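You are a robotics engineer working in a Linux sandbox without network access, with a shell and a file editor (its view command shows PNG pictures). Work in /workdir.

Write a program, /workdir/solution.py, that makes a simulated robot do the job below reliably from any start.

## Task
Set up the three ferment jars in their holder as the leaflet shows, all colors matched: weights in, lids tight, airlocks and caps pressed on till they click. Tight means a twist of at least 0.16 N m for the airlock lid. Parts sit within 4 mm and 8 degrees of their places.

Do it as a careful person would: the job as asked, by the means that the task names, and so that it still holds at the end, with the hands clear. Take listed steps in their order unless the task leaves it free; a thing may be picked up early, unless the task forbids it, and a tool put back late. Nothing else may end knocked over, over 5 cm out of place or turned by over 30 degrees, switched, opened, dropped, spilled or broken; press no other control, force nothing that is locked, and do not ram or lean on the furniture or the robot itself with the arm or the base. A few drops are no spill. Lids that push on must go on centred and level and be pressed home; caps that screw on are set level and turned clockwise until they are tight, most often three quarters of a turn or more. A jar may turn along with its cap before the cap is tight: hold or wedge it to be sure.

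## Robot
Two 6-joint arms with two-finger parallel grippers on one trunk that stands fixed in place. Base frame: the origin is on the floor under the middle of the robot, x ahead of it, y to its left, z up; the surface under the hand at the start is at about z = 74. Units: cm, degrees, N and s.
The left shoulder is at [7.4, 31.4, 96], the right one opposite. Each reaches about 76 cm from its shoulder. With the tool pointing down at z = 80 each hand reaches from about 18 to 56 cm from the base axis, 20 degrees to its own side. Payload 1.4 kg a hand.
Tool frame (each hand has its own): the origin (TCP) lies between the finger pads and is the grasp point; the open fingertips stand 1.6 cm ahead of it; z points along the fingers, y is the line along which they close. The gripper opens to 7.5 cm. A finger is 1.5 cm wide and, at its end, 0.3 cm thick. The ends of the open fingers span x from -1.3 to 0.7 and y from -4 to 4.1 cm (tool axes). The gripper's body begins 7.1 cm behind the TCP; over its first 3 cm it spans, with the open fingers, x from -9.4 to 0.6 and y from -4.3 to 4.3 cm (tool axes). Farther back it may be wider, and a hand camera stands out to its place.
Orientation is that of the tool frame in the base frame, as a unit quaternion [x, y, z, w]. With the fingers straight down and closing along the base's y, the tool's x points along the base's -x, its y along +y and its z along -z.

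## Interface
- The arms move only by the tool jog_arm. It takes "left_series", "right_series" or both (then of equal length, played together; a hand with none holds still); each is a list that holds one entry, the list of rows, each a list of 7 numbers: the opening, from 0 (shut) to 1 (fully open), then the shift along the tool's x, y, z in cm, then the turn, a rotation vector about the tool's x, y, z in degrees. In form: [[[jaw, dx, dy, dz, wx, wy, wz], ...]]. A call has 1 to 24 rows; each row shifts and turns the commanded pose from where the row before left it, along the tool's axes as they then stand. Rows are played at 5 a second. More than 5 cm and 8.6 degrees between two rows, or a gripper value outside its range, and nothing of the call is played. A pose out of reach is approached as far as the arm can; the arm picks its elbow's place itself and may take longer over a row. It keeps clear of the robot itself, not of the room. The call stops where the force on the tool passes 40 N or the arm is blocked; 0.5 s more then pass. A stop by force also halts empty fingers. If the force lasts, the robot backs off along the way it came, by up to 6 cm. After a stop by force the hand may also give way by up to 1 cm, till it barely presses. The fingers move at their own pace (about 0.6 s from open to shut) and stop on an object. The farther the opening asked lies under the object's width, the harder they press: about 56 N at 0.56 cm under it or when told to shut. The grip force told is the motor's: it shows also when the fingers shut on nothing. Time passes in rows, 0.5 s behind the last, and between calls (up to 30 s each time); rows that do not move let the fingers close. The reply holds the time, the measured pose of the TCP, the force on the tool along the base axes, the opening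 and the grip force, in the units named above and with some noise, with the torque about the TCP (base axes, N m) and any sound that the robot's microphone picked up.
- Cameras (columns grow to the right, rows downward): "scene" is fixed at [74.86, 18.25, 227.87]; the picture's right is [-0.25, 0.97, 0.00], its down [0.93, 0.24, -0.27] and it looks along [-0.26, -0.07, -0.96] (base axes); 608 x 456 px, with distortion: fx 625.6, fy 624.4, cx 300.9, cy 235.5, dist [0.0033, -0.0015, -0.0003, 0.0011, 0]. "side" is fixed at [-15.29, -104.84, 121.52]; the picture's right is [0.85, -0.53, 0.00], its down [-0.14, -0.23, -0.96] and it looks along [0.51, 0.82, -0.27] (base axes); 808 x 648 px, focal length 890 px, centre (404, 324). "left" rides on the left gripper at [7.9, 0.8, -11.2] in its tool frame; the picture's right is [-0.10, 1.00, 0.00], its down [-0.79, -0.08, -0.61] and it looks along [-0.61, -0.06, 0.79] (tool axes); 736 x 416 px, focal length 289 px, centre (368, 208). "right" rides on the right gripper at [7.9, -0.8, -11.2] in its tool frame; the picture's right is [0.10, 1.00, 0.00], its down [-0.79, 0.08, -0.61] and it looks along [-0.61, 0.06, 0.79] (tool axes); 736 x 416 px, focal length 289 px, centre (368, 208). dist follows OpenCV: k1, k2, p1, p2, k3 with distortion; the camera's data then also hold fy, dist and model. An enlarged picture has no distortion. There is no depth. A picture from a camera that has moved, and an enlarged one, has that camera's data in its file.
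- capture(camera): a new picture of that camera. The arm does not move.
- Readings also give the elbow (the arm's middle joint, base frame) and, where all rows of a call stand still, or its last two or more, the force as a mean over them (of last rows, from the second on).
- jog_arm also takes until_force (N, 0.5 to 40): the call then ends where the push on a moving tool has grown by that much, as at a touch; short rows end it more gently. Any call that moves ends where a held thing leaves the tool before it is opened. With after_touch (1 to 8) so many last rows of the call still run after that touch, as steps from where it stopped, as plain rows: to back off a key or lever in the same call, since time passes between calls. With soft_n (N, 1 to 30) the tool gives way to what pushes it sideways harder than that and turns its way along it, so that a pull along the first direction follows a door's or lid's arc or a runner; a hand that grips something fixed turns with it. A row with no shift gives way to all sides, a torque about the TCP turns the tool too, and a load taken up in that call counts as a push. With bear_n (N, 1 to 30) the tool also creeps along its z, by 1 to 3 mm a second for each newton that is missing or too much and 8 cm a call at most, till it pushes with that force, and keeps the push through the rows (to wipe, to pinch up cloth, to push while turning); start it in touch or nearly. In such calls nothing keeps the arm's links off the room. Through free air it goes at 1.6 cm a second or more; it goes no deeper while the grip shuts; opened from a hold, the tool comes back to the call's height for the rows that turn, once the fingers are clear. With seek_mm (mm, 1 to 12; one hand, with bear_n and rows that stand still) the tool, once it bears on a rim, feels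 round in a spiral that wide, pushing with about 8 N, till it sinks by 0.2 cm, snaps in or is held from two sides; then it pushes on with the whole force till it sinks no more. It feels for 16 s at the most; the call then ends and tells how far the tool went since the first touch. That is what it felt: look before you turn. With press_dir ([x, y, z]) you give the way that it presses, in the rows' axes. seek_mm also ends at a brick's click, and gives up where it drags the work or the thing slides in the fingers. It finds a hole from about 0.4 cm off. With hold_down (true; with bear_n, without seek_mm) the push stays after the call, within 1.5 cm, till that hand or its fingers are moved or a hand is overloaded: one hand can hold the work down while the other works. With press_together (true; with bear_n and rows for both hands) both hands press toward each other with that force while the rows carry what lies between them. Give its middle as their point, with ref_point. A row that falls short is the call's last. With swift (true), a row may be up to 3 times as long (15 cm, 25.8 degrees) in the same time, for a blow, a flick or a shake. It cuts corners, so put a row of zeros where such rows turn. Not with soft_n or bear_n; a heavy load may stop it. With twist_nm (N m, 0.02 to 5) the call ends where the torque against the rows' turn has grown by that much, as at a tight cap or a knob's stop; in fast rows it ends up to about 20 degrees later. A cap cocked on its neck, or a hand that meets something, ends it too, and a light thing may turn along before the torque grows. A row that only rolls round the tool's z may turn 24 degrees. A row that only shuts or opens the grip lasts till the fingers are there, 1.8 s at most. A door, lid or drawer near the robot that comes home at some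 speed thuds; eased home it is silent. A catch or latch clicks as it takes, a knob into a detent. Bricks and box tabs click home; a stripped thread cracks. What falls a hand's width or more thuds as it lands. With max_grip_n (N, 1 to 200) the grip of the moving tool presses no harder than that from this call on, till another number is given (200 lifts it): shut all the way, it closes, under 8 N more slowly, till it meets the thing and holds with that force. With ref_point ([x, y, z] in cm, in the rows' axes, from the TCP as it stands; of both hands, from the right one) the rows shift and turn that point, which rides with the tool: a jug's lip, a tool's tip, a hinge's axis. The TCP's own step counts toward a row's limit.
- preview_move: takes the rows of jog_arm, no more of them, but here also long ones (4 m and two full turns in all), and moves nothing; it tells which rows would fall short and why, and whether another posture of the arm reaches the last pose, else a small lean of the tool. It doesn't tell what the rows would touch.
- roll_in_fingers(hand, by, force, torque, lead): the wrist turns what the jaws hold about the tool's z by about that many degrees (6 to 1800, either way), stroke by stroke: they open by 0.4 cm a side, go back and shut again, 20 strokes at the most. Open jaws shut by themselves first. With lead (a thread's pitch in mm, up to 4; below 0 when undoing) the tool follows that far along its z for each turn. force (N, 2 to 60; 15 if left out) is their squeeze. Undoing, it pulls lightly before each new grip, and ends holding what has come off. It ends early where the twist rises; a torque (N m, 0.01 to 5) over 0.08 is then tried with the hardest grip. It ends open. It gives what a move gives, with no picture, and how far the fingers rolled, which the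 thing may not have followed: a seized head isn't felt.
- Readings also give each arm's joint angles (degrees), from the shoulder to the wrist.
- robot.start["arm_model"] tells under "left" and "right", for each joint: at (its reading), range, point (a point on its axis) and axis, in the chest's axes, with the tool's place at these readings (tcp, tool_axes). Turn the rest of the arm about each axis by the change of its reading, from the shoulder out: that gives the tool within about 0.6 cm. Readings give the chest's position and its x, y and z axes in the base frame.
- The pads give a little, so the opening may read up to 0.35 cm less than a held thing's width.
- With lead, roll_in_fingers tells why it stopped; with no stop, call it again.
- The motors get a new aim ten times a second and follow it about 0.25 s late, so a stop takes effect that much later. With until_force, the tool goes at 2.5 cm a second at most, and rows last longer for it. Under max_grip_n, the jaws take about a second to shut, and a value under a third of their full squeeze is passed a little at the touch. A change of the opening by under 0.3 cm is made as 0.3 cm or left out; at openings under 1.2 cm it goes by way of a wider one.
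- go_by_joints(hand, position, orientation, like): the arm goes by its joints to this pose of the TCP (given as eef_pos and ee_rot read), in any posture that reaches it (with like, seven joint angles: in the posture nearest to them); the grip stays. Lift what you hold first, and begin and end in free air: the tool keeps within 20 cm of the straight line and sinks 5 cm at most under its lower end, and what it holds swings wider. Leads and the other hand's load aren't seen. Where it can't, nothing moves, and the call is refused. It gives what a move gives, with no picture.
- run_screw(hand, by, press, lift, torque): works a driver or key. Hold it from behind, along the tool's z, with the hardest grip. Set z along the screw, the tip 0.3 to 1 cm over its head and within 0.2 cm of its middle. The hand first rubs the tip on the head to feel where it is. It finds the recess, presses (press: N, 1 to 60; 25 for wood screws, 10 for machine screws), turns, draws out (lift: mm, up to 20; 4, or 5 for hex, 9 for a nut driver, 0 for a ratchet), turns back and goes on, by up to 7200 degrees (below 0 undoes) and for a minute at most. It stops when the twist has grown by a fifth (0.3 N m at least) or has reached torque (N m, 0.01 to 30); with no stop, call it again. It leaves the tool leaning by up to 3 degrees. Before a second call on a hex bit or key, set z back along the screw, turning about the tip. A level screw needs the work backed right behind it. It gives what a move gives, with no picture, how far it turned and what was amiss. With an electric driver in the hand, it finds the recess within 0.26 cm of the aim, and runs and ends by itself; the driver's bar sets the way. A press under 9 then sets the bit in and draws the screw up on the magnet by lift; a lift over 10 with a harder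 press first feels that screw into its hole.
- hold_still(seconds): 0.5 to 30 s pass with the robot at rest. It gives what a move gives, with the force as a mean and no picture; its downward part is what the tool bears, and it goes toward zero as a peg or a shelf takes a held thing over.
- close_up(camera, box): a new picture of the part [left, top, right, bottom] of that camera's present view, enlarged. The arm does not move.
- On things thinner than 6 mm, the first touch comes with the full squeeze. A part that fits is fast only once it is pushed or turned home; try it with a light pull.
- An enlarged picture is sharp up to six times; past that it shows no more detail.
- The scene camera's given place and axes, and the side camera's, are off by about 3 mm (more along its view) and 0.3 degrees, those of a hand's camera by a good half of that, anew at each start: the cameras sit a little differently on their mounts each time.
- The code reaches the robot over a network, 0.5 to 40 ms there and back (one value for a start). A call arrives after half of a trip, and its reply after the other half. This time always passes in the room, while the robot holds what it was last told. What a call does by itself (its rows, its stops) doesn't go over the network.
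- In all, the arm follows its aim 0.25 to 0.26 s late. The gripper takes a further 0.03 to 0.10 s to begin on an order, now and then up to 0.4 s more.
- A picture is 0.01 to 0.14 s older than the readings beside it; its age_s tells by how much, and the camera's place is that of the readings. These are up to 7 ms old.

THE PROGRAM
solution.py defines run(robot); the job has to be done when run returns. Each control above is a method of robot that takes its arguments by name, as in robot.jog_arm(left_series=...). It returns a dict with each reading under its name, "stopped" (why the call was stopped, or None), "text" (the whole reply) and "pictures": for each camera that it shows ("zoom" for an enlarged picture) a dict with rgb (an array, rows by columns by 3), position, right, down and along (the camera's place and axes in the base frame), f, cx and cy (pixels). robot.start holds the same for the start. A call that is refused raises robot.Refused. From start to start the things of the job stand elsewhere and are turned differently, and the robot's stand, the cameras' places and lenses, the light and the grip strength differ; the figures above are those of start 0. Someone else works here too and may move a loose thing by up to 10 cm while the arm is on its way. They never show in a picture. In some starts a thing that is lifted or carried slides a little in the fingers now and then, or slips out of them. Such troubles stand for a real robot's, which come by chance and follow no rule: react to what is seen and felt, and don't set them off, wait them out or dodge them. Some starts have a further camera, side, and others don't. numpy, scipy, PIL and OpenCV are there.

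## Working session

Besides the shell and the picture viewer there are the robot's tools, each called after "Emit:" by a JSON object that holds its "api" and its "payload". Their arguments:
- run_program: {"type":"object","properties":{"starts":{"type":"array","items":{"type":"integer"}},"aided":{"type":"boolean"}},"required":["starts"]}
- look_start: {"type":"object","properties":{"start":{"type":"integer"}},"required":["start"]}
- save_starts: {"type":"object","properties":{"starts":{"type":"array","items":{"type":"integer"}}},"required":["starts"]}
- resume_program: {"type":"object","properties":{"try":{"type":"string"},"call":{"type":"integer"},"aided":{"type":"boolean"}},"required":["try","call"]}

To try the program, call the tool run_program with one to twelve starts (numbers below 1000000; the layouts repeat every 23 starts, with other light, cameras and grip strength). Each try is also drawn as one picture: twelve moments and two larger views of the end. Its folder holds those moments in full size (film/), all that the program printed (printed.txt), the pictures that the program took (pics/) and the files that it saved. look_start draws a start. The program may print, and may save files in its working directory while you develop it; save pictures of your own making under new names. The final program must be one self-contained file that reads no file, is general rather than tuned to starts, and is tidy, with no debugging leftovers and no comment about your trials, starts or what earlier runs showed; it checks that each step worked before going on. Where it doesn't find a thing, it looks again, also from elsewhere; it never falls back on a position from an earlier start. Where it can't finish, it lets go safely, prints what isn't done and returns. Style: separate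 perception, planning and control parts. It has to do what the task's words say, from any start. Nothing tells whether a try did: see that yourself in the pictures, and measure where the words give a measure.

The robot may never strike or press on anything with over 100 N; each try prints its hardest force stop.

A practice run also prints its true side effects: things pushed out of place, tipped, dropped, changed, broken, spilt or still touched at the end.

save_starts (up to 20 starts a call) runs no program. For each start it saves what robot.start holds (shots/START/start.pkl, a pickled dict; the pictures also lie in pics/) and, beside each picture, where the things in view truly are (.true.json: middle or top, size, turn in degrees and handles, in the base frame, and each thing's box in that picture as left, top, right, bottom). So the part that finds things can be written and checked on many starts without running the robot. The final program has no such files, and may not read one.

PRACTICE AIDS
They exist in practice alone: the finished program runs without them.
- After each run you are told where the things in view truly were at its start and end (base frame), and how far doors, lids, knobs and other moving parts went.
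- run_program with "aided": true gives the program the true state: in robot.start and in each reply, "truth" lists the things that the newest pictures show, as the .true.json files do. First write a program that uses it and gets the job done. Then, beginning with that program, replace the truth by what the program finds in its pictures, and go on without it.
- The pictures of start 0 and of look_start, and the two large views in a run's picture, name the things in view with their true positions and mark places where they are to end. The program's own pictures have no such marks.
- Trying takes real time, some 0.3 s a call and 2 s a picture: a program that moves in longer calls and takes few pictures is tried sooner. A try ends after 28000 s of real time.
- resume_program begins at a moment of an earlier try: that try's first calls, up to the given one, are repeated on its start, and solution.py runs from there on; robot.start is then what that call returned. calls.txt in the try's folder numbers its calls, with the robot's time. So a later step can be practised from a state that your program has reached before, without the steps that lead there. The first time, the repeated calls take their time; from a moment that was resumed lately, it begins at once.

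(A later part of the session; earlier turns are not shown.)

```bash
cd /workdir && sed -n 1,520p solution.py
```

```text
"""Sets up three ferment jars in their holder: jars, weights, lids, airlocks, caps.

Lengths are in cm and forces in N. A pose is a 4x4 matrix, in the base frame unless named otherwise.
"""
import contextlib
import functools
import itertools
from typing import NamedTuple

import cv2
import numpy as np
from scipy.optimize import least_squares
from scipy.spatial import ConvexHull
from scipy.spatial.transform import Rotation

UP = np.array([0.0, 0.0, 1.0])
DEG = np.pi / 180


def first(option):
    return option[0]


# ======================================================================================
# Geometry
# ======================================================================================

def unit(v):
    v = np.asarray(v, float)
    return v / (np.sqrt((v * v).sum(-1, keepdims=True)) + 1e-12)


def rot(vector):
    return cv2.Rodrigues(np.asarray(vector, float))[0]


def rotvec(matrix):
    return Rotation.from_matrix(matrix[:3, :3]).as_rotvec()


def pose(position=(0, 0, 0), rotation=None):
    T = np.eye(4)
    T[:3, 3] = position
    if rotation is not None:
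        T[:3, :3] = rotation
    return T


def inv(T):
    return pose(-T[:3, :3].T @ T[:3, 3], T[:3, :3].T)


def apply(T, points):
    return np.asarray(points, float) @ T[:3, :3].T + T[:3, 3]


def shifted(T, shift):
    return pose(T[:3, 3] + shift, T[:3, :3])


def moved(poses, shifts):
    poses = poses.copy()
    poses[..., :3, 3] += shifts
    return poses


def turned(T, vector, about):
    """T turned by a rotation vector about a point."""
    R = rot(vector)
    return pose(about + R @ (T[:3, 3] - about), R @ T[:3, :3])


def difference(A, B):
    """Shift and rotation vector that lead from pose B to pose A."""
    return np.r_[A[:3, 3] - B[:3, 3], rotvec(A[:3, :3] @ B[:3, :3].T)]


def stepped(T, step):
    return pose(T[:3, 3] + step[:3], rot(step[3:]) @ T[:3, :3])


def turn_between(a, b):
    """The shortest rotation vector that takes direction a to direction b."""
    axis = np.cross(unit(a), unit(b))
    return unit(axis) * np.arctan2(np.linalg.norm(axis), unit(a) @ unit(b))


def angle_between(a, b):
    return np.arccos(np.clip(unit(a) @ unit(b), -1, 1))


def tilt_of(poses):
    """How many degrees the z axis is from upright."""
    return np.arccos(np.clip(poses[..., 2, 2], -1, 1)) / DEG


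def wrap(angle, period=2 * np.pi):
    return (angle + period / 2) % period - period / 2


def heading(v):
    return np.arctan2(v[1], v[0])


def level(angle):
    return np.array([np.cos(angle), np.sin(angle), 0.0])


# ======================================================================================
# Shapes of the parts and of the gripper
# ======================================================================================

def section(z, half, corner, normals):
    """Points of a rounded square (a circle if corner == half) that face these directions."""
    n = np.c_[np.cos(normals), np.sin(normals)]
    return np.c_[(half - corner) * np.sign(n) + corner * n, np.full(len(n), z)]


def outline(z, half, corner=None, count=48):
    angles = (np.arange(count) + 0.5) * 2 * np.pi / count
    return section(z, half, half if corner is None else corner, angles)


def rectangle(z, half_x, half_y, corner):
    points = outline(z, half_y, corner, 16)
    points[:, 0] += np.sign(points[:, 0]) * (half_x - half_y)
    return points


def box(low, high):
    return np.array(list(itertools.product(*zip(low, high))), float)


class Convex:
    """The convex hull of some points."""

    def __init__(self, points):
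        self.points = np.asarray(points, float)
        planes = np.unique(ConvexHull(self.points).equations.round(5), axis=0)
        self.normals, self.offsets = planes[:, :3], planes[:, 3]
        self.centre = self.points.mean(0)
        self.radius = np.linalg.norm(self.points - self.centre, axis=1).max()

    def distance(self, points):
        """A lower bound of the distance from the hull, negative inside."""
        return (self.normals @ points.T + self.offsets[:, None]).max(0)

    def hides(self, eye, points, margin):
        """Which points have the hull, grown by margin, between themselves and the eye."""
        rays, towards = points - eye, self.centre - eye
        hidden = (rays @ towards) ** 2 > (towards @ towards - (self.radius + 0.5) ** 2) * (rays * rays).sum(1)
        if hidden.any():
            start = self.normals @ eye + self.offsets - margin
            slope = self.normals @ rays[hidden].T + 1e-9
            t = -start[:, None] / slope
            hidden[hidden] = np.where(slope < 0, t, 0).max(0) < np.where(slope > 0, t, 1).min(0).clip(max=1)
        return hidden


def along_line(line, spacing, *more):
    """Rows of point and tangent, evenly spaced along a polyline, with more columns behind them."""
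    steps = np.diff(line, axis=0)
    lengths = np.sqrt((steps * steps).sum(1))
    along = np.cumsum(lengths) - lengths
    count = max(1, int(lengths.sum() / spacing))
    at = (np.arange(count) + 0.5) * lengths.sum() / count
    index = np.searchsorted(along, at) - 1
    tangents = steps[index] / lengths[index, None]
    return np.column_stack([line[index] + tangents * (at - along[index])[:, None], tangents, np.tile(more, (count, 1))])


class Shape:
    """A rigid body: the edges that a camera can see on it, and the room that it takes up."""

    def __init__(self):
        self.curves = []      # (closed polyline, weight, weight as an outline, slopes of the faces beside it)
        self.walls = []       # (lower rim, upper rim, normals, weight): they show as silhouettes
        self.opaque = []
        self.hulls = []
        self.paints = []      # (points, paint): convex regions of one colour
        self.cavity = None    # radius and depth of a hollow underside

    def extent(self):
        return np.vstack([hull.points for hull in self.hulls])

    def corners(self):
        return box(self.extent.min(0), self.extent.max(0))

    def radius(self):
        return np.abs(self.extent[:, :2]).max()

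    def reach(self):
        return np.linalg.norm(self.extent, axis=1).max()

    def middle(self):
        return np.array([0, 0, self.extent[:, 2].max() / 2])

    def skin(self):
        return np.vstack([surface_points(hull, 0.45) for hull in self.hulls])

    def coat(self):
        """Points on the surfaces that bear the thing's own colour."""
        return np.vstack([surface_points(Convex(points), 0.6) for points, paint in self.paints if paint == 'own'])

    def covers(self):
        """The convex regions whose colours could be taken for those of another thing."""
        return [hull.points for hull in self.opaque] if self.walls else [points for points, _ in self.paints]

    def curve(self, points, weight=1.0, as_outline=0.0, slopes=(0.0, 0.0)):
        self.curves.append((np.asarray(points, float), weight, max(weight, as_outline), *slopes))

    def solid(self, points, opaque=True):
        self.hulls.append(Convex(points))
        if opaque:
            self.opaque.append(self.hulls[-1])

    def loft(self, sections, weight=1.0, crease=0.3, opaque=True, paint=None):
        """Adds a convex stack of sections, each (z, half width[, corner radius]).

        weight tells how clearly its outline shows, crease the same for the rims inside the outline.
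        """
        sections = [(s[0], s[1], s[-1]) for s in sections]
        rises = np.diff(np.array(sections)[:, :2], axis=0)
        slopes = np.r_[-np.pi / 2, np.arctan2(-rises[:, 1], rises[:, 0]), np.pi / 2]
        for i, (s, faint) in enumerate(zip(sections, np.broadcast_to(crease, len(sections)))):
            self.curve(outline(*s), faint, weight * opaque, slopes[i:i + 2])
        angles = (np.arange(360) + 0.5) * DEG
        rims = [section(*s, angles) for s in sections]
        around = np.c_[-np.sin(angles), np.cos(angles), np.zeros(360)]
        self.walls += [(low, high, np.cross(around, high - low), weight) for low, high in zip(rims, rims[1:])]
        self.solid(np.vstack([outline(*s, count=24) for s in sections]), opaque)
        if paint:
            self.paints.append((self.hulls[-1].points, paint))

    def hollow(self, radius, depth):
        self.cavity = radius + 0.01, depth + 0.01
        self.curve(outline(0, radius))
        self.curve(outline(depth, radius))

    @functools.cache
    def creases(self, spacing):
        return np.vstack([along_line(np.vstack([line, line[:1]]), spacing, *more) for line, *more in self.curves])

    def edges(self, eye, spacing):
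        """Points, tangents and weights along the edges as seen from eye, in the shape's frame."""
        rims = self.creases(spacing)
        ray, slopes = eye - rims[:, :3], rims[:, 8:]
        outward = ray[:, :1] * rims[:, 4:5] - ray[:, 1:2] * rims[:, 3:4]
        facing = np.cos(slopes) * outward + np.sin(slopes) * ray[:, 2:] > 0
        rows = [np.c_[rims[:, :6], np.where(facing[:, 0] == facing[:, 1], rims[:, 6], rims[:, 7])]]
        for low, high, normals, weight in self.walls:
            facing = (normals * (eye - low)).sum(1) > 0
            rows += [along_line(np.array([low[i], high[i]]), spacing, weight) for i in np.flatnonzero(facing != np.roll(facing, 1))]
        rows = np.vstack(rows)
        rows = rows[~self.hides(eye, rows[:, :3], -0.02)]
        return rows[:, :3], rows[:, 3:6], rows[:, 6]

    def hides(self, eye, points, margin):
        hidden = np.zeros(len(points), bool)
        for hull in self.opaque:
            hidden |= hull.hides(eye, points, margin)
        if self.cavity and eye[2] < 0:
            at_mouth = eye + (points - eye) * eye[2] / np.minimum(eye[2] - points[:, 2:], -1e-6)
            widest = np.linalg.norm([points[:, :2], at_mouth[:, :2]], axis=2).max(0)
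            hidden &= (widest > self.cavity[0]) | (points[:, 2] > self.cavity[1])
        return hidden


class Group:
    """Things that are fixed to each other, as one shape in the frame of the first."""

    def __init__(self, things):
        self.members = [(thing.shape, inv(things[0].T) @ thing.T) for thing in things]

    def edges(self, eye, spacing):
        found = []
        for shape, T in self.members:
            points, tangents, weights = shape.edges(apply(inv(T), eye), spacing)
            points, seen = apply(T, points), np.ones(len(points), bool)
            for other, O in self.members:
                if O is not T:
                    seen &= ~other.hides(apply(inv(O), eye), apply(inv(O), points), 0.03)
            found.append((points[seen], tangents[seen] @ T[:3, :3].T, weights[seen]))
        return [np.concatenate(column) for column in zip(*found)]


TABLE = 74.0
TRAY_HEIGHT = 0.8
HOLDER_SIZE = (29.0, 11.0, 1.8)
POCKETS, POCKET_FLOOR, POCKET_HALF = np.array([(-9.6, 1.2), (0, 1.2), (9.6, 1.2)]), 0.4, 2.98
LABEL_OFFSET = -3.86
BOARD_SIZES = {'holder': HOLDER_SIZE, 'jar tray': (20.0, 26.0, TRAY_HEIGHT), 'parts tray': (22.0, 26.0, TRAY_HEIGHT)}
STANDS, STAND_SEAT = ((8, -9), (8, 0), (8, 9)), 1.2


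def holder_shape():
    shape = Shape()
    x, y, top = HOLDER_SIZE[0] / 2, HOLDER_SIZE[1] / 2, HOLDER_SIZE[2]
    shape.curve(rectangle(top, x, y, 0.8))
    shape.curve(rectangle(0, x, y, 0.8), 0.3)
    for pocket in POCKETS:
        shape.curve(outline(top, POCKET_HALF, 0.76) + (*pocket, 0))
        shape.curve(outline(POCKET_FLOOR, POCKET_HALF, 0.76) + (*pocket, 0), 0.3)
        shape.curve(rectangle(top, 3.13, 0.96, 0.01) + (pocket[0], LABEL_OFFSET, 0), 1.5)
        shape.paints.append((shape.curves[-1][0], 'label'))
    shape.solid(box((-x + 0.3, -y, 0), (x - 0.3, POCKETS[0, 1] - POCKET_HALF, top)))
    shape.solid(box((-x + 0.3, POCKETS[0, 1] + POCKET_HALF, 0), (x - 0.3, y, top)))
    for left, right in zip([-x, *POCKETS[:, 0] + POCKET_HALF], [*POCKETS[:, 0] - POCKET_HALF, x]):
        shape.solid(box((left, -y + 0.3, 0), (right, y - 0.3, top)))
    return shape


def lid_shape():
    shape = Shape()
    shape.loft([(0, 2.92), (1.49, 2.92), (1.64, 2.77)], paint='own')
    shape.loft([(1.64, 1.1), (2.6, 1.1)], crease=0.15, paint='black')
    shape.hollow(2.63, 1.15)
    shape.curve(outline(1.15, 0.51))
    return shape


def cap_shape():
    shape = Shape()
    shape.loft([(0, 1.95), (1.18, 1.95), (1.33, 1.8)], paint='own')
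    shape.hollow(1.72, 1.1)
    return shape


def weight_shape():
    shape = Shape()
    shape.loft([(0, 1.9), (0.2, 2.1), (1.0, 2.1), (1.2, 1.9)], paint='own')
    shape.loft([(1.2, 0.7), (2.7, 0.7), (2.9, 0.5)], paint='own')
    return shape


def airlock_shape():
    shape = Shape()
    shape.loft([(3.6, 1.6), (7.03, 1.6)], 0.6, (0, 0.3), paint='clear')
    shape.loft([(0, 0.3), (0.3, 0.5), (1.38, 0.5)], crease=0.2, paint='own')
    shape.loft([(1.38, 0.9), (2.1, 1.62), (3.6, 1.62)], crease=(0.3, 0.5, 1), paint='own')
    return shape


def jar_shape():
    """A jar's label, its contents, its glass body and its hollow neck."""
    shape = Shape()
    shape.loft([(4.08, 2.93, 1.18), (6.1, 2.93, 1.18)], 1.5, 1.5, paint='own')
    shape.loft([(0.54, 2.66, 1.09), (7.5, 2.66, 1.09)], 0.8, 0.5)
    shape.paints.append((np.vstack([outline(z, 2.66, 1.09, 16) for z in (4.08, 7.5)]), 'own'))
    shape.loft([(0.1, 2.92, 1.18), (8.42, 2.92, 1.18)], 0.4, (0.2, 0.1), opaque=False)
    shape.loft([(8.8, 2.6), (10.7, 2.6)], 0.7, (0.2, 0.3), opaque=False)
    shape.hulls.pop()
    for k in range(8):
        angles = (k + np.array([0, 0.5, 1])) * np.pi / 4
        shape.solid([r * level(a) + z * UP for r in (2.51, 2.6) for a in angles for z in (8.42, 10.8)], False)
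    shape.curve(outline(10.8, 2.41), 0.2)
    return shape


def tray_shape(half_x, half_y, stands=()):
    shape = Shape()
    shape.curve(rectangle(TRAY_HEIGHT, half_x, half_y, 1.0))
    shape.curve(rectangle(0, half_x, half_y, 1.0), 0.3)
    shape.solid(np.vstack([rectangle(z, half_x, half_y, 1.0) for z in (0, TRAY_HEIGHT)]), False)
    shape.solid(np.vstack([rectangle(z, half_x, half_y, 1.0) for z in (0, TRAY_HEIGHT / 2)]))
    for x, y in stands:
        shape.curve(rectangle(2.4, 1.3, 1.3, 0.01) + (x, y, 0), 0.5)
        shape.curve(outline(2.4, 0.55) + (x, y, 0))
        shape.solid(box((x - 1.3, y - 1.3, TRAY_HEIGHT), (x + 1.3, y + 1.3, 2.4)))
        shape.paints.append((shape.hulls[-1].points, 'wood'))
    return shape


def leaflet_shape():
    """The leaflet on its easel. Its foot runs along y, and it leans back towards x."""
    shape = Shape()
    shape.solid([(x, y, z) for x, z in ((0, 0), (15, 26), (20, 0)) for y in (-21, 21)])
    shape.curve([(0, -21, 0.1), (0, 21, 0.1), (15, 21, 26), (15, -21, 26)])
    shape.paints.append((box((0, -21, 0), (1, 21, 1)) @ [[14, 0, 24.3], [0, 1, 0], [0, 0, 0]] + (0.9, 0, 1.6), 'print'))
    return shape


@functools.lru_cache(64)
def gripper_shape(width):
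    """The hand in its tool frame, with the fingers that far apart."""
    shape = Shape()
    tip = [(0.7, 1.6, 0, 0.25), (-0.9, 1.6, 0, 0.25), (0.7, -2.0, 0.1, 0.9), (-4.5, -2.0, 0.1, 0.9)]
    root = tip[2:] + [(-9.6, -4.4, 0.2, 1.6), (-9.6, -5.6, 0.2, 2.3), (0.7, -5.6, 0.2, 2.4), (0.7, -7.1, 0.2, 2.4)]
    for side in (-1, 1):
        for piece in (tip, root):
            shape.solid([(x, side * (width / 2 + y), z) for x, z, *faces in piece for y in faces])
    shape.solid(box((-9.4, -4.3, -9.5), (0.7, 4.3, -6.4)))
    shape.solid(box((-9.0, -2.9, -20.0), (-1.5, 2.9, -9.5)))
    return shape


def surface_points(hull, spacing):
    """Points all over a convex hull, about spacing apart."""
    points = []
    for a, b, c in hull.points[ConvexHull(hull.points).simplices]:
        n = int(max(np.linalg.norm(b - a), np.linalg.norm(c - a), np.linalg.norm(c - b)) / spacing * 2) + 1
        i, j = np.triu_indices(n + 1)
        points.append(a + np.outer(i, b - a) / n + np.outer(n - j, c - a) / n)
    points = np.vstack(points)
    points = points[np.argsort(-np.linalg.norm(points - hull.centre, axis=1))]
    return points[np.unique(np.round(points / spacing) @ (1, 1e3, 1e6), return_index=True)[1]]


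# ======================================================================================
# Perception: pictures and the fit of a shape to their edges
# ======================================================================================

class View:
    """A picture with its camera. blockers lists (shape, pose) of what may hide things in it."""

    def __init__(self, picture, camera=None, blockers=()):
        self.rgb = picture['rgb']
        self.size = self.rgb.shape[1::-1]
        self.focal = np.array([picture['f'], picture.get('fy', picture['f'])], float)
        self.centre = np.array([picture['cx'], picture['cy']], float) - 0.5
        if camera is None:
            u, _, vt = np.linalg.svd(np.column_stack([picture[k] for k in ('right', 'down', 'along')]))
            camera = pose(picture['position'], u @ vt)
        self.camera = camera
        self.blockers = list(blockers)

    @property
    def eye(self):
        return self.camera[:3, 3]

    def depth(self, points):
        return (points - self.eye) @ self.camera[:3, 2]

    def project(self, points):
        R = self.camera[:3, :3]
        x, y, z = R.T @ np.reshape(points, (-1, 3)).T - (self.eye @ R)[:, None]
        z = np.maximum(z, 0.1)
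        pixels = np.stack([x / z * self.focal[0] + self.centre[0], y / z * self.focal[1] + self.centre[1]], -1)
        return pixels.reshape(np.shape(points)[:-1] + (2,))

    def rays(self, pixels):
        flat = (np.asarray(pixels, float) - self.centre) / self.focal
        return unit(np.concatenate([flat, np.ones_like(flat[..., :1])], -1) @ self.camera[:3, :3].T)

    def on_plane(self, pixels, z):
        rays = self.rays(pixels)
        return self.eye + rays * (z - self.eye[2]) / np.minimum(rays[..., 2:], -1e-3)

    def scale(self, point):
        """Pixels per cm at that point."""
        return self.focal[0] / max(self.depth(point), 1.0)

    def shows(self, points, border=2, margin=0.15):
        pixels = self.project(points)
        seen = ((pixels > border) & (pixels < np.array(self.size) - 1 - border)).all(-1) & (self.depth(points) > 2)
        rays = unit(points - self.eye)
        for shape, T in self.blockers:
            towards = T[:3, 3] - self.eye
            if ((rays @ towards) ** 2 > towards @ towards - (shape.reach + 0.5) ** 2).any():
                seen &= ~shape.hides(-towards @ T[:3, :3], (points - T[:3, 3]) @ T[:3, :3], margin)
        return seen

    @functools.lru_cache(14)
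    def features(self, blur):
        """Brightness and two colour ratios, all logarithmic, so that shade changes only the first."""
        logs = cv2.log(cv2.GaussianBlur(self.rgb.astype(np.float32), (0, 0), blur) + 18)
        return cv2.transform(logs, np.array([[0.2, 0.2, 0.2], [1.6, -1.6, 0], [0, 1.2, -1.2]]))


def sample(image, pixels):
    pixels = pixels.astype(np.float32)
    return cv2.remap(image, pixels[..., 0], pixels[..., 1], cv2.INTER_LINEAR, borderMode=cv2.BORDER_REPLICATE)


def seen_edges(view, shape, T, spacing):
    """The visible edge points of a shape, with their pixels, normals in the picture and weights."""
    points, tangents, weights = shape.edges(apply(inv(T), view.eye), spacing)
    points, tangents = apply(T, points), tangents @ T[:3, :3].T
    seen = view.shows(points)
    points, tangents, weights = points[seen], tangents[seen], weights[seen]
    pixels = view.project(points)
    run = view.project(points + 0.01 * tangents) - pixels
    length = np.linalg.norm(run, axis=1) * 100 * view.depth(points) / view.focal[0]
    return points, pixels, unit(run) @ [[0, 1], [-1, 0]], weights * np.minimum(length, 1)


def edge_profiles(view, pixels, normals, reach, step):
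    """How much of an edge there is along each normal, within reach steps of the pixel."""
    offsets = np.arange(-reach - 1, reach + 2) * step
    image = view.features(round(max(0.7, 0.7 * step), 1))
    line = pixels[:, None] + offsets[None, :, None] * normals[:, None]
    aside = (normals @ [[0, 1], [-1, 0]])[:, None] * 1.5 * step
    values = sum(sample(image, line + k * aside) for k in (-1, 0, 1)) / 3
    return offsets[1:-1], np.linalg.norm(values[:, 2:] - values[:, :-2], axis=-1)


def edge_peaks(offsets, strength):
    """The local maxima of the profiles: their exact offsets and a saturating measure of their height."""
    before, here, after = strength[:, :-2], strength[:, 1:-1], strength[:, 2:]
    peak = (here >= before) & (here > after)
    shift = 0.5 * (before - after) / np.minimum(before - 2 * here + after, -1e-6)
    at = offsets[1:-1] + np.where(peak, shift, 0) * (offsets[1] - offsets[0])
    return at, peak * here ** 2 / (here ** 2 + 0.08 ** 2)


def pixel_jacobian(view, points, normals, centre):
    """How far each point moves along its normal for a small shift and turn about centre."""
    R = view.camera[:3, :3]
    local = (points - view.eye) @ R
    n = normals * view.focal / local[:, 2:]
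    direction = np.c_[n, -(n * local[:, :2]).sum(1) / local[:, 2]] @ R.T
    return np.c_[direction, np.cross(points - centre, direction)]
```

```bash
cd /workdir && grep -n "\.force\|\.torque\|on_plane\|least_squares" src/*.py devkit.py exp_full.py tmp/fake.py; awk 'length>120 {print FILENAME":"FNR": "length": "$0}' src/*.py
```

```text
src/a_head.py:12:from scipy.optimize import least_squares
src/c_vision.py:39:    def on_plane(self, pixels, z):
src/g_control.py:53:        self.force = get('mean force' if f'{self.name}_mean force' in reply else 'ft_force')
src/g_control.py:54:        self.torque = get('ft_torque')
exp_full.py:19:traced(Skills,'lower',lambda s,r,arm,goal:'h=%.2f lateral %s F %s'%(r,(arm.T[:2,3]-goal[:2,3]),arm.force))
exp_full.py:25:traced(Skills,'twist',lambda s,r,arm,c,arc,step,tq:'%.0f of %.0f stiff %s tq %s F %s w %.2f'%(r[0]/DEG,arc/DEG,r[1],arm.torque,arm.force,arm.width))
exp_full.py:26:traced(Arm,'push',lambda s,r,f:'%.0f clicks %d F %s w %.2f at %s'%(f,s.clicks,s.force,s.width,s.T[:3,3]))
src/b_shapes.py:155: 132:             rows += [along_line(np.array([low[i], high[i]]), spacing, weight) for i in np.flatnonzero(facing != np.roll(facing, 1))]
src/c_vision.py:153: 124:         return weighted @ J, weighted @ ((match * gaps).sum(1) / (total + 1e-9)), self.weights @ match.max(1) * self.spacing
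src/c_vision.py:162: 125:         matches = [match for match in (EdgeMatch(view, shape, T, width, spacing) for view in views) if len(match.local) >= 8]
src/d_detect.py:73: 131:         self.paints = {paint: np.uint8(255 * amount + 0.5) for paint, amount in paint_maps(rgb * gains.astype(np.float32)).items()}
src/d_detect.py:93: 126:         weight = (inside * sample(self.open, pixels) * ramp(unit(self.view.eye - grid)[..., 2], 0.3, 0.65)).astype(np.float32)
src/d_detect.py:134: 132:     outer = [((-x, -y - 2), (x, -y - 0.5)), ((-x, y + 0.5), (x, y + 2)), ((-x - 2, -y), (-x - 0.5, y)), ((x + 0.5, -y), (x + 2, y))]
src/d_detect.py:140: 122:     ((x - 3, LABEL_OFFSET - 0.9), (x + 3, LABEL_OFFSET + 0.9), colour, 1.5) for x, colour in zip(POCKETS[:2, 0], COLOURS)]
src/d_detect.py:157: 128:             amounts += [sight.amount(own_paint(thing, colour), pixels[None]).sum() * view.scale(T[:3, 3]) for colour in COLOURS]
src/d_detect.py:216: 126:             return masks[:, used].astype(np.float32) @ windows.reshape(total.shape[1], -1).T * step ** 2 * unit(eye - spot)[2]
src/d_detect.py:224: 129:         score = sum(summed(maps[name], share) for name, share in shares.items()) - 0.7 * summed(np.maximum(maps[own], 0), around)
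src/e_model.py:243: 134:     return max(np.linalg.norm(A[:2, 3] - B[:2, 3]) / 1.5, abs(A[2, 3] - B[2, 3]) / 0.5, angle_between(A[:3, 2], B[:3, 2]) / (9 * DEG),
src/e_model.py:275: 126:     """Compares, in close-ups, all the ways in which a thing may lie. Gives the pose that explains the most edges, or None."""
src/e_model.py:284: 125:         rest = rests_near(thing.shape, shifted(T, apply(guess, thing.shape.middle) - apply(T, thing.shape.middle)), known)[0]
src/e_model.py:289: 137:         fits = [search_pose([view], thing.shape, joint.T, pose_doubt(thing, joint.T, 0.15, 0.15, 1.5, 2), 0.3, 1, 200) for view in views]
src/e_model.py:388: 123:         return search_pose([shot.view(self.world.known(group))], Group(group), board.T, np.linalg.inv(doubt), 0.5, *effort)
src/e_model.py:414: 123:             second = self.shoot(self.scene, np.vstack([apply(board.T, 1.2 * board.shape.corners) for board in strayed]), 4)
src/e_model.py:438: 124:             return sum(search_pose([view], tray.shape, T, np.linalg.inv(doubt), 0.6, 1, 500).score for view, doubt in doubts
src/e_model.py:445: 121:         places = max(itertools.permutations(trays), key=lambda places: sum(best[pair][0] for pair in zip(trays, places)))
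src/e_model.py:514: 126:         """Measures a part that the hand is about to take or has just set down. A glimpse or another colour does not count."""
src/e_model.py:556: 134:         around = apply(world.seat(part), box((-5, -6, 0), (5, 5, 2))) if below is world.holder else apply(below.T, below.shape.extent)
src/e_model.py:563: 138:             fit = self.measure([shot], below, np.linalg.inv(self.calibration.expectation(shot, below) + np.linalg.inv(spread(0.15, 0.3))))
src/f_plan.py:127: 130: WRIST_POINTS = np.vstack([outline(x, radius, count=10)[:, ::-1] for x, radius in ((3.5, 3.1), (6.3, 3.1), (9.2, 3.1), (9.2, 1.2))]
src/f_plan.py:128: 131:                          + [outline(y, 4, count=10)[:, [0, 2, 1]] - 7.4 * UP for y in (-3, 0, 3)] + [box((4, -2, -6), (6, 2, -4))])
src/f_plan.py:193: 133:         return np.minimum(arm_clearance(arm, arm.pose_at(joints), points, [*things, other]), room_to_robot(arm, joints, other) + 1.6)
src/f_plan.py:202: 130:         joints = within_reach(arm, np.concatenate([straight(start, raised[0], 1.5), straight(raised[0], drawn[0], 1.5), drawn[1:],
src/f_plan.py:203: 123:                                                    straight(drawn[-1], raised[-1], 1.5), straight(raised[-1], goal, 1.5)]))
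src/f_tasks.py:69: 124:     room = [clearance(way, HAND_POINTS.fingers_at(opening), bearing) + 0.5, clearance(way, HAND_POINTS.body, bearing) - 0.6,
src/f_tasks.py:102: 126:             cost, T = best_pose(arm, shifted(seat, drop * UP) @ offsets, width + 0.8, things, SPECS[kind].travel + 1.5 - drop)
src/f_tasks.py:223: 129:         end = usual if abs(tilt - usual) <= spec.tipping else min([other for other in others if other > tilt - 3] or others[-1:])
src/f_tasks.py:225: 127:         costs[i] += abs(end - usual) / 25 + abs(tilt - end) / 60 + abs(tilt - usual) / 100 + max(fall, 0) * (0.4 + spec.weight)
src/f_tasks.py:261: 129:     handy = crowding + 0.02 * np.linalg.norm(places - part.T[:3, 3], axis=1) + ((np.linalg.norm(outward, axis=1) - 33) / 15) ** 2
src/f_tasks.py:315: 124:     """Poses from which a free hand sees these points past the other arm, and from another side than eye; the best first."""
src/f_tasks.py:319: 128:     for azimuth, elevation, distance, slant in itertools.product(range(0, 360, 12), elevations, (27, 32, 39, 47), (12, 30, 48)):
src/g_control.py:177: 122:         length = np.maximum(np.linalg.norm(steps[:, :3], axis=1) / step, np.linalg.norm(steps[:, 3:], axis=1) / (7 * DEG))
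src/h_skills.py:85: 134:             points = np.vstack([outline(SPECS[part.kind].travel + z, radius, count=8) for z in (-4 * (part.kind != 'jar'), -1, 0, 1)])
src/h_skills.py:123: 123:         goal = best_pose(arm, poses[turns <= (turns.min() if part.seated else 25 * DEG)], grip.width + 1.2, things, 1.5)[1]
src/h_skills.py:213: 128:         goal = best_pose(arm, spot @ spins(part.kind) @ inv(part.local), arm.grip.width + 1.2, self.world.known([part]), 2.5)[1]
src/h_skills.py:253: 126:         _, goal, drop = best_release(arm, part.kind, offsets, arm.grip.width, self.world.seat(part), self.world.known([part]))
src/h_skills.py:295: 129:             raise Trouble(f'the {part} is {aside:.1f} cm beside its seat, {height:.1f} above it and leans by {lean:.0f} degrees')
src/h_skills.py:315: 127:         poses = np.array([turned(start, -angle * UP, centre) for angle in np.linspace(0, arc, int(arc / step - 0.01) + 2)[1:]])
src/h_skills.py:361: 123:         fastened = self.screw(arm, start, hold.arc) if part.kind == 'lid' else not SPECS[part.kind].rest or self.press(arm)
```

```bash
cd /workdir && sed -n 30,70p src/g_control.py; sed -n 36,44p src/c_vision.py; cat ed.py; for spec in b_shapes:153,156 c_vision:150,163 d_detect:71,74 d_detect:91,94 d_detect:132,141 d_detect:155,158 d_detect:214,225 e_model:241,245 e_model:274,290 e_model:386,389 e_model:412,415 e_model:436,446 e_model:513,515 e_model:554,564 f_plan:126,129 f_plan:191,204 f_tasks:68,71 f_tasks:100,103 f_tasks:221,226 f_tasks:259,262 f_tasks:314,320 g_control:175,178 h_skills:83,86 h_skills:121,124 h_skills:211,214 h_skills:251,254 h_skills:293,296 h_skills:313,316 h_skills:359,362; do echo "--- $spec"; sed -n ${spec#*:}p src/${spec%:*}.py; done
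```

```text
    OPEN = 7.5

    def __init__(self, robot, name, calibration):
        self.robot, self.name, self.errors = robot, name, calibration.errors[name]
        self.chain = Chain(robot.start['arm_model'][name], np.array(robot.start['chest position']))
        self.clicks = 0
        self.q = np.radians(robot.start[f'{name}_joint angles'])[self.chain.real]
        self.read(robot.start)
        self.aim = self.motors
        self.lead = np.array([-self.FRICTION, self.FRICTION])
        self.opening = self.width
        self.load = 0.0
        self.held, self.grip, self.setbacks = None, None, 0
        self.lens = robot.start['pictures'][name]
        self.mount = inv(self.chain.forward(self.motors)) @ View(self.lens).camera

    def read(self, reply):
        def get(key):
            return np.array(reply[f'{self.name}_{key}'], float)

        self.motors = np.radians(get('joint angles'))[self.chain.real]
        self.locate(pose(get('eef_pos'), Rotation.from_quat(get('ee_rot')).as_matrix()))
        self.width = float(get('width'))
        self.force = get('mean force' if f'{self.name}_mean force' in reply else 'ft_force')
        self.torque = get('ft_torque')
        self.clicks += any(sound in str(reply.get('heard')) for sound in ('snap', 'click'))
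        self.reply = reply

    def locate(self, reading):
        """Refines the motors' angles by a reading of the tool's pose. The joints follow where their play ends."""
        weight = 1 / np.r_[[0.012] * 3, [0.05 * DEG] * 3]
        J = self.chain.jacobian(self.motors) * weight[:, None]
        gap = difference(reading, self.chain.forward(self.motors)) * weight
        self.motors = self.motors + np.linalg.solve(J.T @ J + np.eye(6) / (0.04 * DEG) ** 2, J.T @ gap)
        self.q = np.clip(self.q, self.motors - self.PLAY, self.motors + self.PLAY)

    # ---- where the hand truly is

    def _corrections(self):
        e = self.errors
        return shifted(turned(np.eye(4), e[9:12], self.chain.points[0]), e[6:9]), pose(e[12:15], rot(e[15:]))
        flat = (np.asarray(pixels, float) - self.centre) / self.focal
        return unit(np.concatenate([flat, np.ones_like(flat[..., :1])], -1) @ self.camera[:3, :3].T)

    def on_plane(self, pixels, z):
        rays = self.rays(pixels)
        return self.eye + rays * (z - self.eye[2]) / np.minimum(rays[..., 2:], -1e-3)

    def scale(self, point):
        """Pixels per cm at that point."""
def sub(path,old,new):
    path='/workdir/src/'+{'a':'a_head','b':'b_shapes','c':'c_vision','d':'d_detect','e':'e_model','p':'f_plan','t':'f_tasks','g':'g_control','h':'h_skills','j':'i_job'}[path]+'.py'
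    s=open(path).read(); assert s.count(old)==1,(path,old,s.count(old)); open(path,'w').write(s.replace(old,new))
def between(key,a,b,new):
    path='/workdir/src/'+{'a':'a_head','b':'b_shapes','c':'c_vision','d':'d_detect','e':'e_model','p':'f_plan','t':'f_tasks','g':'g_control','h':'h_skills','j':'i_job'}[key]+'.py'
    s=open(path).read(); i=s.index(a); j=s.index(b,i) if b else len(s); open(path,'w').write(s[:i]+new+s[j:])
--- b_shapes:153,156
        for low, high, normals, weight in self.walls:
            facing = (normals * (eye - low)).sum(1) > 0
            rows += [along_line(np.array([low[i], high[i]]), spacing, weight) for i in np.flatnonzero(facing != np.roll(facing, 1))]
        rows = np.vstack(rows)
--- c_vision:150,163
        total = match.sum(1)
        J = pixel_jacobian(self.view, points, self.normals, T[:3, 3])
        weighted = J.T * self.weights * total / (total + 0.15) / self.noise
        return weighted @ J, weighted @ ((match * gaps).sum(1) / (total + 1e-9)), self.weights @ match.max(1) * self.spacing


def fit_pose(views, shape, start, information, mean=None, slack=0.3, spacing=0.2):
    """Moves the shape from start, by about slack cm at the most, till its edges lie on the pictures'."""
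    T, mean = start, start if mean is None else mean
    finest = max(0.8 / max(view.scale(T[:3, 3]) for view in views), 0.015)
    count = int(np.clip(np.log(slack / finest) / np.log(1.6), 1, 8)) + 1
    for width in np.geomspace(max(slack, finest), finest, count):
        matches = [match for match in (EdgeMatch(view, shape, T, width, spacing) for view in views) if len(match.local) >= 8]
        if not matches:
--- d_detect:71,74
        self.shot = shot
        rgb = cv2.GaussianBlur(shot.view().rgb.astype(np.float32), (0, 0), 0.8)
        self.paints = {paint: np.uint8(255 * amount + 0.5) for paint, amount in paint_maps(rgb * gains.astype(np.float32)).items()}
        self.account_for(())
--- d_detect:91,94
        pixels = self.view.project(grid)
        inside = ((pixels > 0) & (pixels < np.array(self.view.size) - 1)).all(-1) & (self.view.depth(grid) > 3)
        weight = (inside * sample(self.open, pixels) * ramp(unit(self.view.eye - grid)[..., 2], 0.3, 0.65)).astype(np.float32)
        return {paint: (2 * self.amount(paint, pixels) - 1) * weight for paint in paints}, weight
--- d_detect:132,141
    """A wooden board with bare table round it."""
    inner = [((-x, -y), (x, 1.5 - y)), ((-x, y - 1.5), (x, y)), ((-x, -y), (1.5 - x, y)), ((x - 1.5, -y), (x, y))]
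    outer = [((-x, -y - 2), (x, -y - 0.5)), ((-x, y + 0.5), (x, y + 2)), ((-x - 2, -y), (-x - 0.5, y)), ((x + 0.5, -y), (x + 2, y))]
    return ([((-x, -y), (x, y), 'wood', 2)] + [(*patch, 'wood', 1) for patch in inner]
            + [(*patch, 'table', 1) for patch in outer])


HOLDER_PATTERN = board_pattern(14.5, 5.5) + [
    ((x - 3, LABEL_OFFSET - 0.9), (x + 3, LABEL_OFFSET + 0.9), colour, 1.5) for x, colour in zip(POCKETS[:2, 0], COLOURS)]
LEAFLET_PATTERN = [((0.5, -20), (2.5, 20), 'white', 3), ((-2.5, -20), (-0.5, 20), 'table', 3),
--- d_detect:155,158
        pixels = view.project(points[view.shows(points)])
        if len(pixels):
            amounts += [sight.amount(own_paint(thing, colour), pixels[None]).sum() * view.scale(T[:3, 3]) for colour in COLOURS]
            total += len(pixels) * view.scale(T[:3, 3])
--- d_detect:214,225
            used = masks.any(0)
            windows = np.lib.stride_tricks.sliding_window_view(image, used.shape)[:, :, used]
            return masks[:, used].astype(np.float32) @ windows.reshape(total.shape[1], -1).T * step ** 2 * unit(eye - spot)[2]

        drawn = np.zeros((len(poses), 2 * half + 1, 2 * half + 1), np.uint8)
        for image, posed in zip(drawn, regions):
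            for points, name in sorted(zip(posed, names), key=lambda pair: -np.linalg.norm(pair[0].mean(0) - eye)):
                silhouette(points, to_cells, image, names.index(name) + 1)
        shares = {name: (drawn == names.index(name) + 1) * (0.4 if name == 'clear' else 1) for name in names}
        around = np.array([cv2.dilate(image, np.ones((5, 5))) > 0 for image in drawn]) & (drawn == 0)
        score = sum(summed(maps[name], share) for name, share in shares.items()) - 0.7 * summed(np.maximum(maps[own], 0), around)
        seen = summed(weight, sum(shares.values()))
--- e_model:241,245
def apart(kind, A, B):
    """Whether two poses of a part differ by so much that each needs a fit of its own."""
    return max(np.linalg.norm(A[:2, 3] - B[:2, 3]) / 1.5, abs(A[2, 3] - B[2, 3]) / 0.5, angle_between(A[:3, 2], B[:3, 2]) / (9 * DEG),
               abs(difference(A, B)[5]) / (20 * DEG) * (kind == 'jar')) > 1

--- e_model:274,290
def tell_pose(sights, thing, guess, known):
    """Compares, in close-ups, all the ways in which a thing may lie. Gives the pose that explains the most edges, or None."""
    starts, tried, best = [], [guess], (0.0, None)
    for _, T, in_stand in likely_poses(sights, thing, known):
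        rivals = [other for other in starts if abs(tilt_of(other) - tilt_of(T)) < 1]
        if len(rivals) < 3 and all(apart(thing.kind, T, other) for other in rivals):
            starts.append(T)
            for rest in [T] if in_stand else rests_near(thing.shape, T, known):
                tried += [rest] * all(apart(thing.kind, rest, other) for other in tried)
    for T in (T for tilt in SPECS[thing.kind].tilts for T in rests(thing.kind, tilt, 30)):
        rest = rests_near(thing.shape, shifted(T, apply(guess, thing.shape.middle) - apply(T, thing.shape.middle)), known)[0]
        tried += [rest] * all(apart(thing.kind, rest, other) for other in tried)
    views = [sight.shot.view(known) for sight in sights]
    for T in tried:
        joint = search_pose(views, thing.shape, T, pose_doubt(thing, T, 0.5, 0.3, 5, 8), 0.3, 2, 1200)
        fits = [search_pose([view], thing.shape, joint.T, pose_doubt(thing, joint.T, 0.15, 0.15, 1.5, 2), 0.3, 1, 200) for view in views]
        evidence = sum(fit.length * (fit.merit - 0.004 * joint.surprise - 0.25) for fit in fits)
--- e_model:386,389
        group, doubt = self.world.fixed_to(board), self.calibration.expectation(shot, board)
        effort = (3, 2000) if np.diag(doubt)[:2].max() > 0.5 ** 2 else (1, 300)
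        return search_pose([shot.view(self.world.known(group))], Group(group), board.T, np.linalg.inv(doubt), 0.5, *effort)

--- e_model:412,415
        strayed = self.calibrate(shots, self.world.boards)
        if strayed and all(shot.hand for shot in shots):
            second = self.shoot(self.scene, np.vstack([apply(board.T, 1.2 * board.shape.corners) for board in strayed]), 4)
            shots, strayed = [second, *shots], self.calibrate([second], strayed)
--- e_model:436,446
        def merit(tray, place, T):
            doubts = [(shot.view(), self.calibration.expectation(shot, place)) for shot in shots]
            return sum(search_pose([view], tray.shape, T, np.linalg.inv(doubt), 0.6, 1, 500).score for view, doubt in doubts
                       if view.shows(apply(place.T, place.shape.extent)).mean() > 0.6)

        trays, best = self.world.trays, {}
        for tray, place in itertools.product(trays, trays):
            poses = [place.T @ pose(rotation=rot(UP * k * np.pi / 2)) for k in range(4)]
            best[tray, place] = max(((merit(tray, place, T) + 0.1 * T[0, 0], T) for T in poses), key=first)
        places = max(itertools.permutations(trays), key=lambda places: sum(best[pair][0] for pair in zip(trays, places)))
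        for tray, place in zip(trays, places):
--- e_model:513,515
    def inspect(self, arm, part):
        """Measures a part that the hand is about to take or has just set down. A glimpse or another colour does not count."""
        shot = self.shoot(arm, apply(part.T, 1.15 * part.shape.corners - (0, 0, 0.3)), 3)
--- e_model:554,564
        """
        world, below = self.world, self.world.below(part)
        around = apply(world.seat(part), box((-5, -6, 0), (5, 5, 2))) if below is world.holder else apply(below.T, below.shape.extent)
        region = np.vstack([apply(part.T, 1.1 * part.shape.extent), around[around[:, 2] > around[:, 2].max() - 7.2]])
        shots = [self.shoot(arm, region, 4)]
        doubt = spread(0.2, 0.4) if below is world.holder else pose_doubt(below, below.T, 0.17, 0.12, 0.8, 1)
        T = self.measure(shots, below, doubt).T
        if spotter:
            shot = self.shoot(spotter, region, 6)
            fit = self.measure([shot], below, np.linalg.inv(self.calibration.expectation(shot, below) + np.linalg.inv(spread(0.15, 0.3))))
            if fit.score > 0.25:
--- f_plan:126,129
HAND_POINTS = HandPoints()
WRIST_POINTS = np.vstack([outline(x, radius, count=10)[:, ::-1] for x, radius in ((3.5, 3.1), (6.3, 3.1), (9.2, 3.1), (9.2, 1.2))]
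                         + [outline(y, 4, count=10)[:, [0, 2, 1]] - 7.4 * UP for y in (-3, 0, 3)] + [box((4, -2, -6), (6, 2, -4))])
SIGHT_LINE = np.linspace((7, 0, -10), (1.5, 0, -1.5), 8)       # from the hand's camera towards the fingertips
--- f_plan:191,204

    def room(joints):
        return np.minimum(arm_clearance(arm, arm.pose_at(joints), points, [*things, other]), room_to_robot(arm, joints, other) + 1.6)

    allowed = room(np.array([arm.q, end]))
    best = (-np.inf, None)
    heights = np.r_[0, np.arange(min(start[2, 3], goal[2, 3]) + 1.5, 108, 1.5)]
    radial = (across[:, :3, 3] - arm.chain.points[0]) * (1, 1, 0)
    for reach, height in [(99, height) for height in heights] + list(itertools.product((34, 28, 23, 19), heights[::2])):
        raised = moved(across, np.maximum(0, height - across[:, 2:3, 3]) * UP)
        drawn = moved(raised, np.minimum(0, reach - np.linalg.norm(radial, axis=1))[:, None] * unit(radial))
        joints = within_reach(arm, np.concatenate([straight(start, raised[0], 1.5), straight(raised[0], drawn[0], 1.5), drawn[1:],
                                                   straight(drawn[-1], raised[-1], 1.5), straight(raised[-1], goal, 1.5)]))
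        away = np.linalg.norm(arm.pose_at(joints)[:, None, :3, 3] - [start[:3, 3], goal[:3, 3]], axis=2)
--- f_tasks:68,71
               or np.linalg.norm(thing.T[:2, 3] - apply(poses[0], PINCH)[:2]) < 1]
    room = [clearance(way, HAND_POINTS.fingers_at(opening), bearing) + 0.5, clearance(way, HAND_POINTS.body, bearing) - 0.6,
            clearance(way, HAND_POINTS.at(opening), [thing for thing in things if thing not in bearing], False),
            clearance(arm.chain.wrists(way), WRIST_POINTS, things) - 0.6]
--- f_tasks:100,103
    for drop in (0.1, 0.45, 0.8, 1.2) if kind == 'weight' else (0,):
        if drop < best[0]:
            cost, T = best_pose(arm, shifted(seat, drop * UP) @ offsets, width + 0.8, things, SPECS[kind].travel + 1.5 - drop)
            best = min(best, (cost + drop, T, drop), key=first)
--- f_tasks:221,226
    for i, (T, tilt) in enumerate(zip(parts, tilt_of(parts))):
        usual, *others = spec.tilts
        end = usual if abs(tilt - usual) <= spec.tipping else min([other for other in others if other > tilt - 3] or others[-1:])
        fall = apply(T, shape.middle)[2] - lowest[i] - apply(rests(kind, end, 360)[0], shape.middle)[2]
        costs[i] += abs(end - usual) / 25 + abs(tilt - end) / 60 + abs(tilt - usual) / 100 + max(fall, 0) * (0.4 + spec.weight)
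    return moved(hands, -lowest[:, None] * UP), costs
--- f_tasks:259,262
    places, crowding = free_places(things)
    outward = (places - arm.chain.points[0]) * (1, 1, 0)
    handy = crowding + 0.02 * np.linalg.norm(places - part.T[:3, 3], axis=1) + ((np.linalg.norm(outward, axis=1) - 33) / 15) ** 2
    poses, totals = [], []
--- f_tasks:314,320
def plan_lookouts(spotter, arm, points, things, eye, elevations):
    """Poses from which a free hand sees these points past the other arm, and from another side than eye; the best first."""
    target = points.mean(0)
    own = unit(eye - target)
    poses, costs = [], []
    for azimuth, elevation, distance, slant in itertools.product(range(0, 360, 12), elevations, (27, 32, 39, 47), (12, 30, 48)):
        ray = np.cos(elevation * DEG) * level(azimuth * DEG) + np.sin(elevation * DEG) * UP
--- g_control:175,178
        poses = self.chain.forward(path)
        steps = np.array([difference(b, a) for a, b in zip(poses, poses[1:])])
        length = np.maximum(np.linalg.norm(steps[:, :3], axis=1) / step, np.linalg.norm(steps[:, 3:], axis=1) / (7 * DEG))
        along = np.r_[0, np.cumsum(length + 1e-6)]
--- h_skills:83,86
            below = self.world.below(part)
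            radius = min(part.shape.radius, below.shape.radius)
            points = np.vstack([outline(SPECS[part.kind].travel + z, radius, count=8) for z in (-4 * (part.kind != 'jar'), -1, 0, 1)])
            if self.look_out(self.other(arm), apply(self.world.seat(part), points), self.world.known([part, below]),
--- h_skills:121,124
        things, poses = self.world.known([part]), part.T @ grip.offsets
        turns = np.array([np.linalg.norm(difference(T, goal)[3:]) for T in poses])
        goal = best_pose(arm, poses[turns <= (turns.min() if part.seated else 25 * DEG)], grip.width + 1.2, things, 1.5)[1]
        if goal is None:
--- h_skills:211,214
        part = arm.held
        self.make_room_for(arm)
        goal = best_pose(arm, spot @ spins(part.kind) @ inv(part.local), arm.grip.width + 1.2, self.world.known([part]), 2.5)[1]
        if goal is None:
--- h_skills:251,254
        self.make_room_for(arm)
        offsets = spins(part.kind) @ inv(part.local)
        _, goal, drop = best_release(arm, part.kind, offsets, arm.grip.width, self.world.seat(part), self.world.known([part]))
        if goal is None or not arm.grip.final:
--- h_skills:293,296
        if astray and not part.engaged:
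            part.T, part.seated = fit.T, False
            raise Trouble(f'the {part} is {aside:.1f} cm beside its seat, {height:.1f} above it and leans by {lean:.0f} degrees')
        self.world.put_in_seat(part, fastened and (part.kind in SNAPPING or height < 0.35 and not astray))
--- h_skills:313,316
        start, stiff = arm.T, False
        arm.bear(-3.0)
        poses = np.array([turned(start, -angle * UP, centre) for angle in np.linspace(0, arc, int(arc / step - 0.01) + 2)[1:]])
        try:
--- h_skills:359,362
            arm = hold.arm
            start = self.take_hold(arm, part, hold.grip, hold.T, squeeze)
        fastened = self.screw(arm, start, hold.arc) if part.kind == 'lid' else not SPECS[part.kind].rest or self.press(arm)
        self.release(arm)
```

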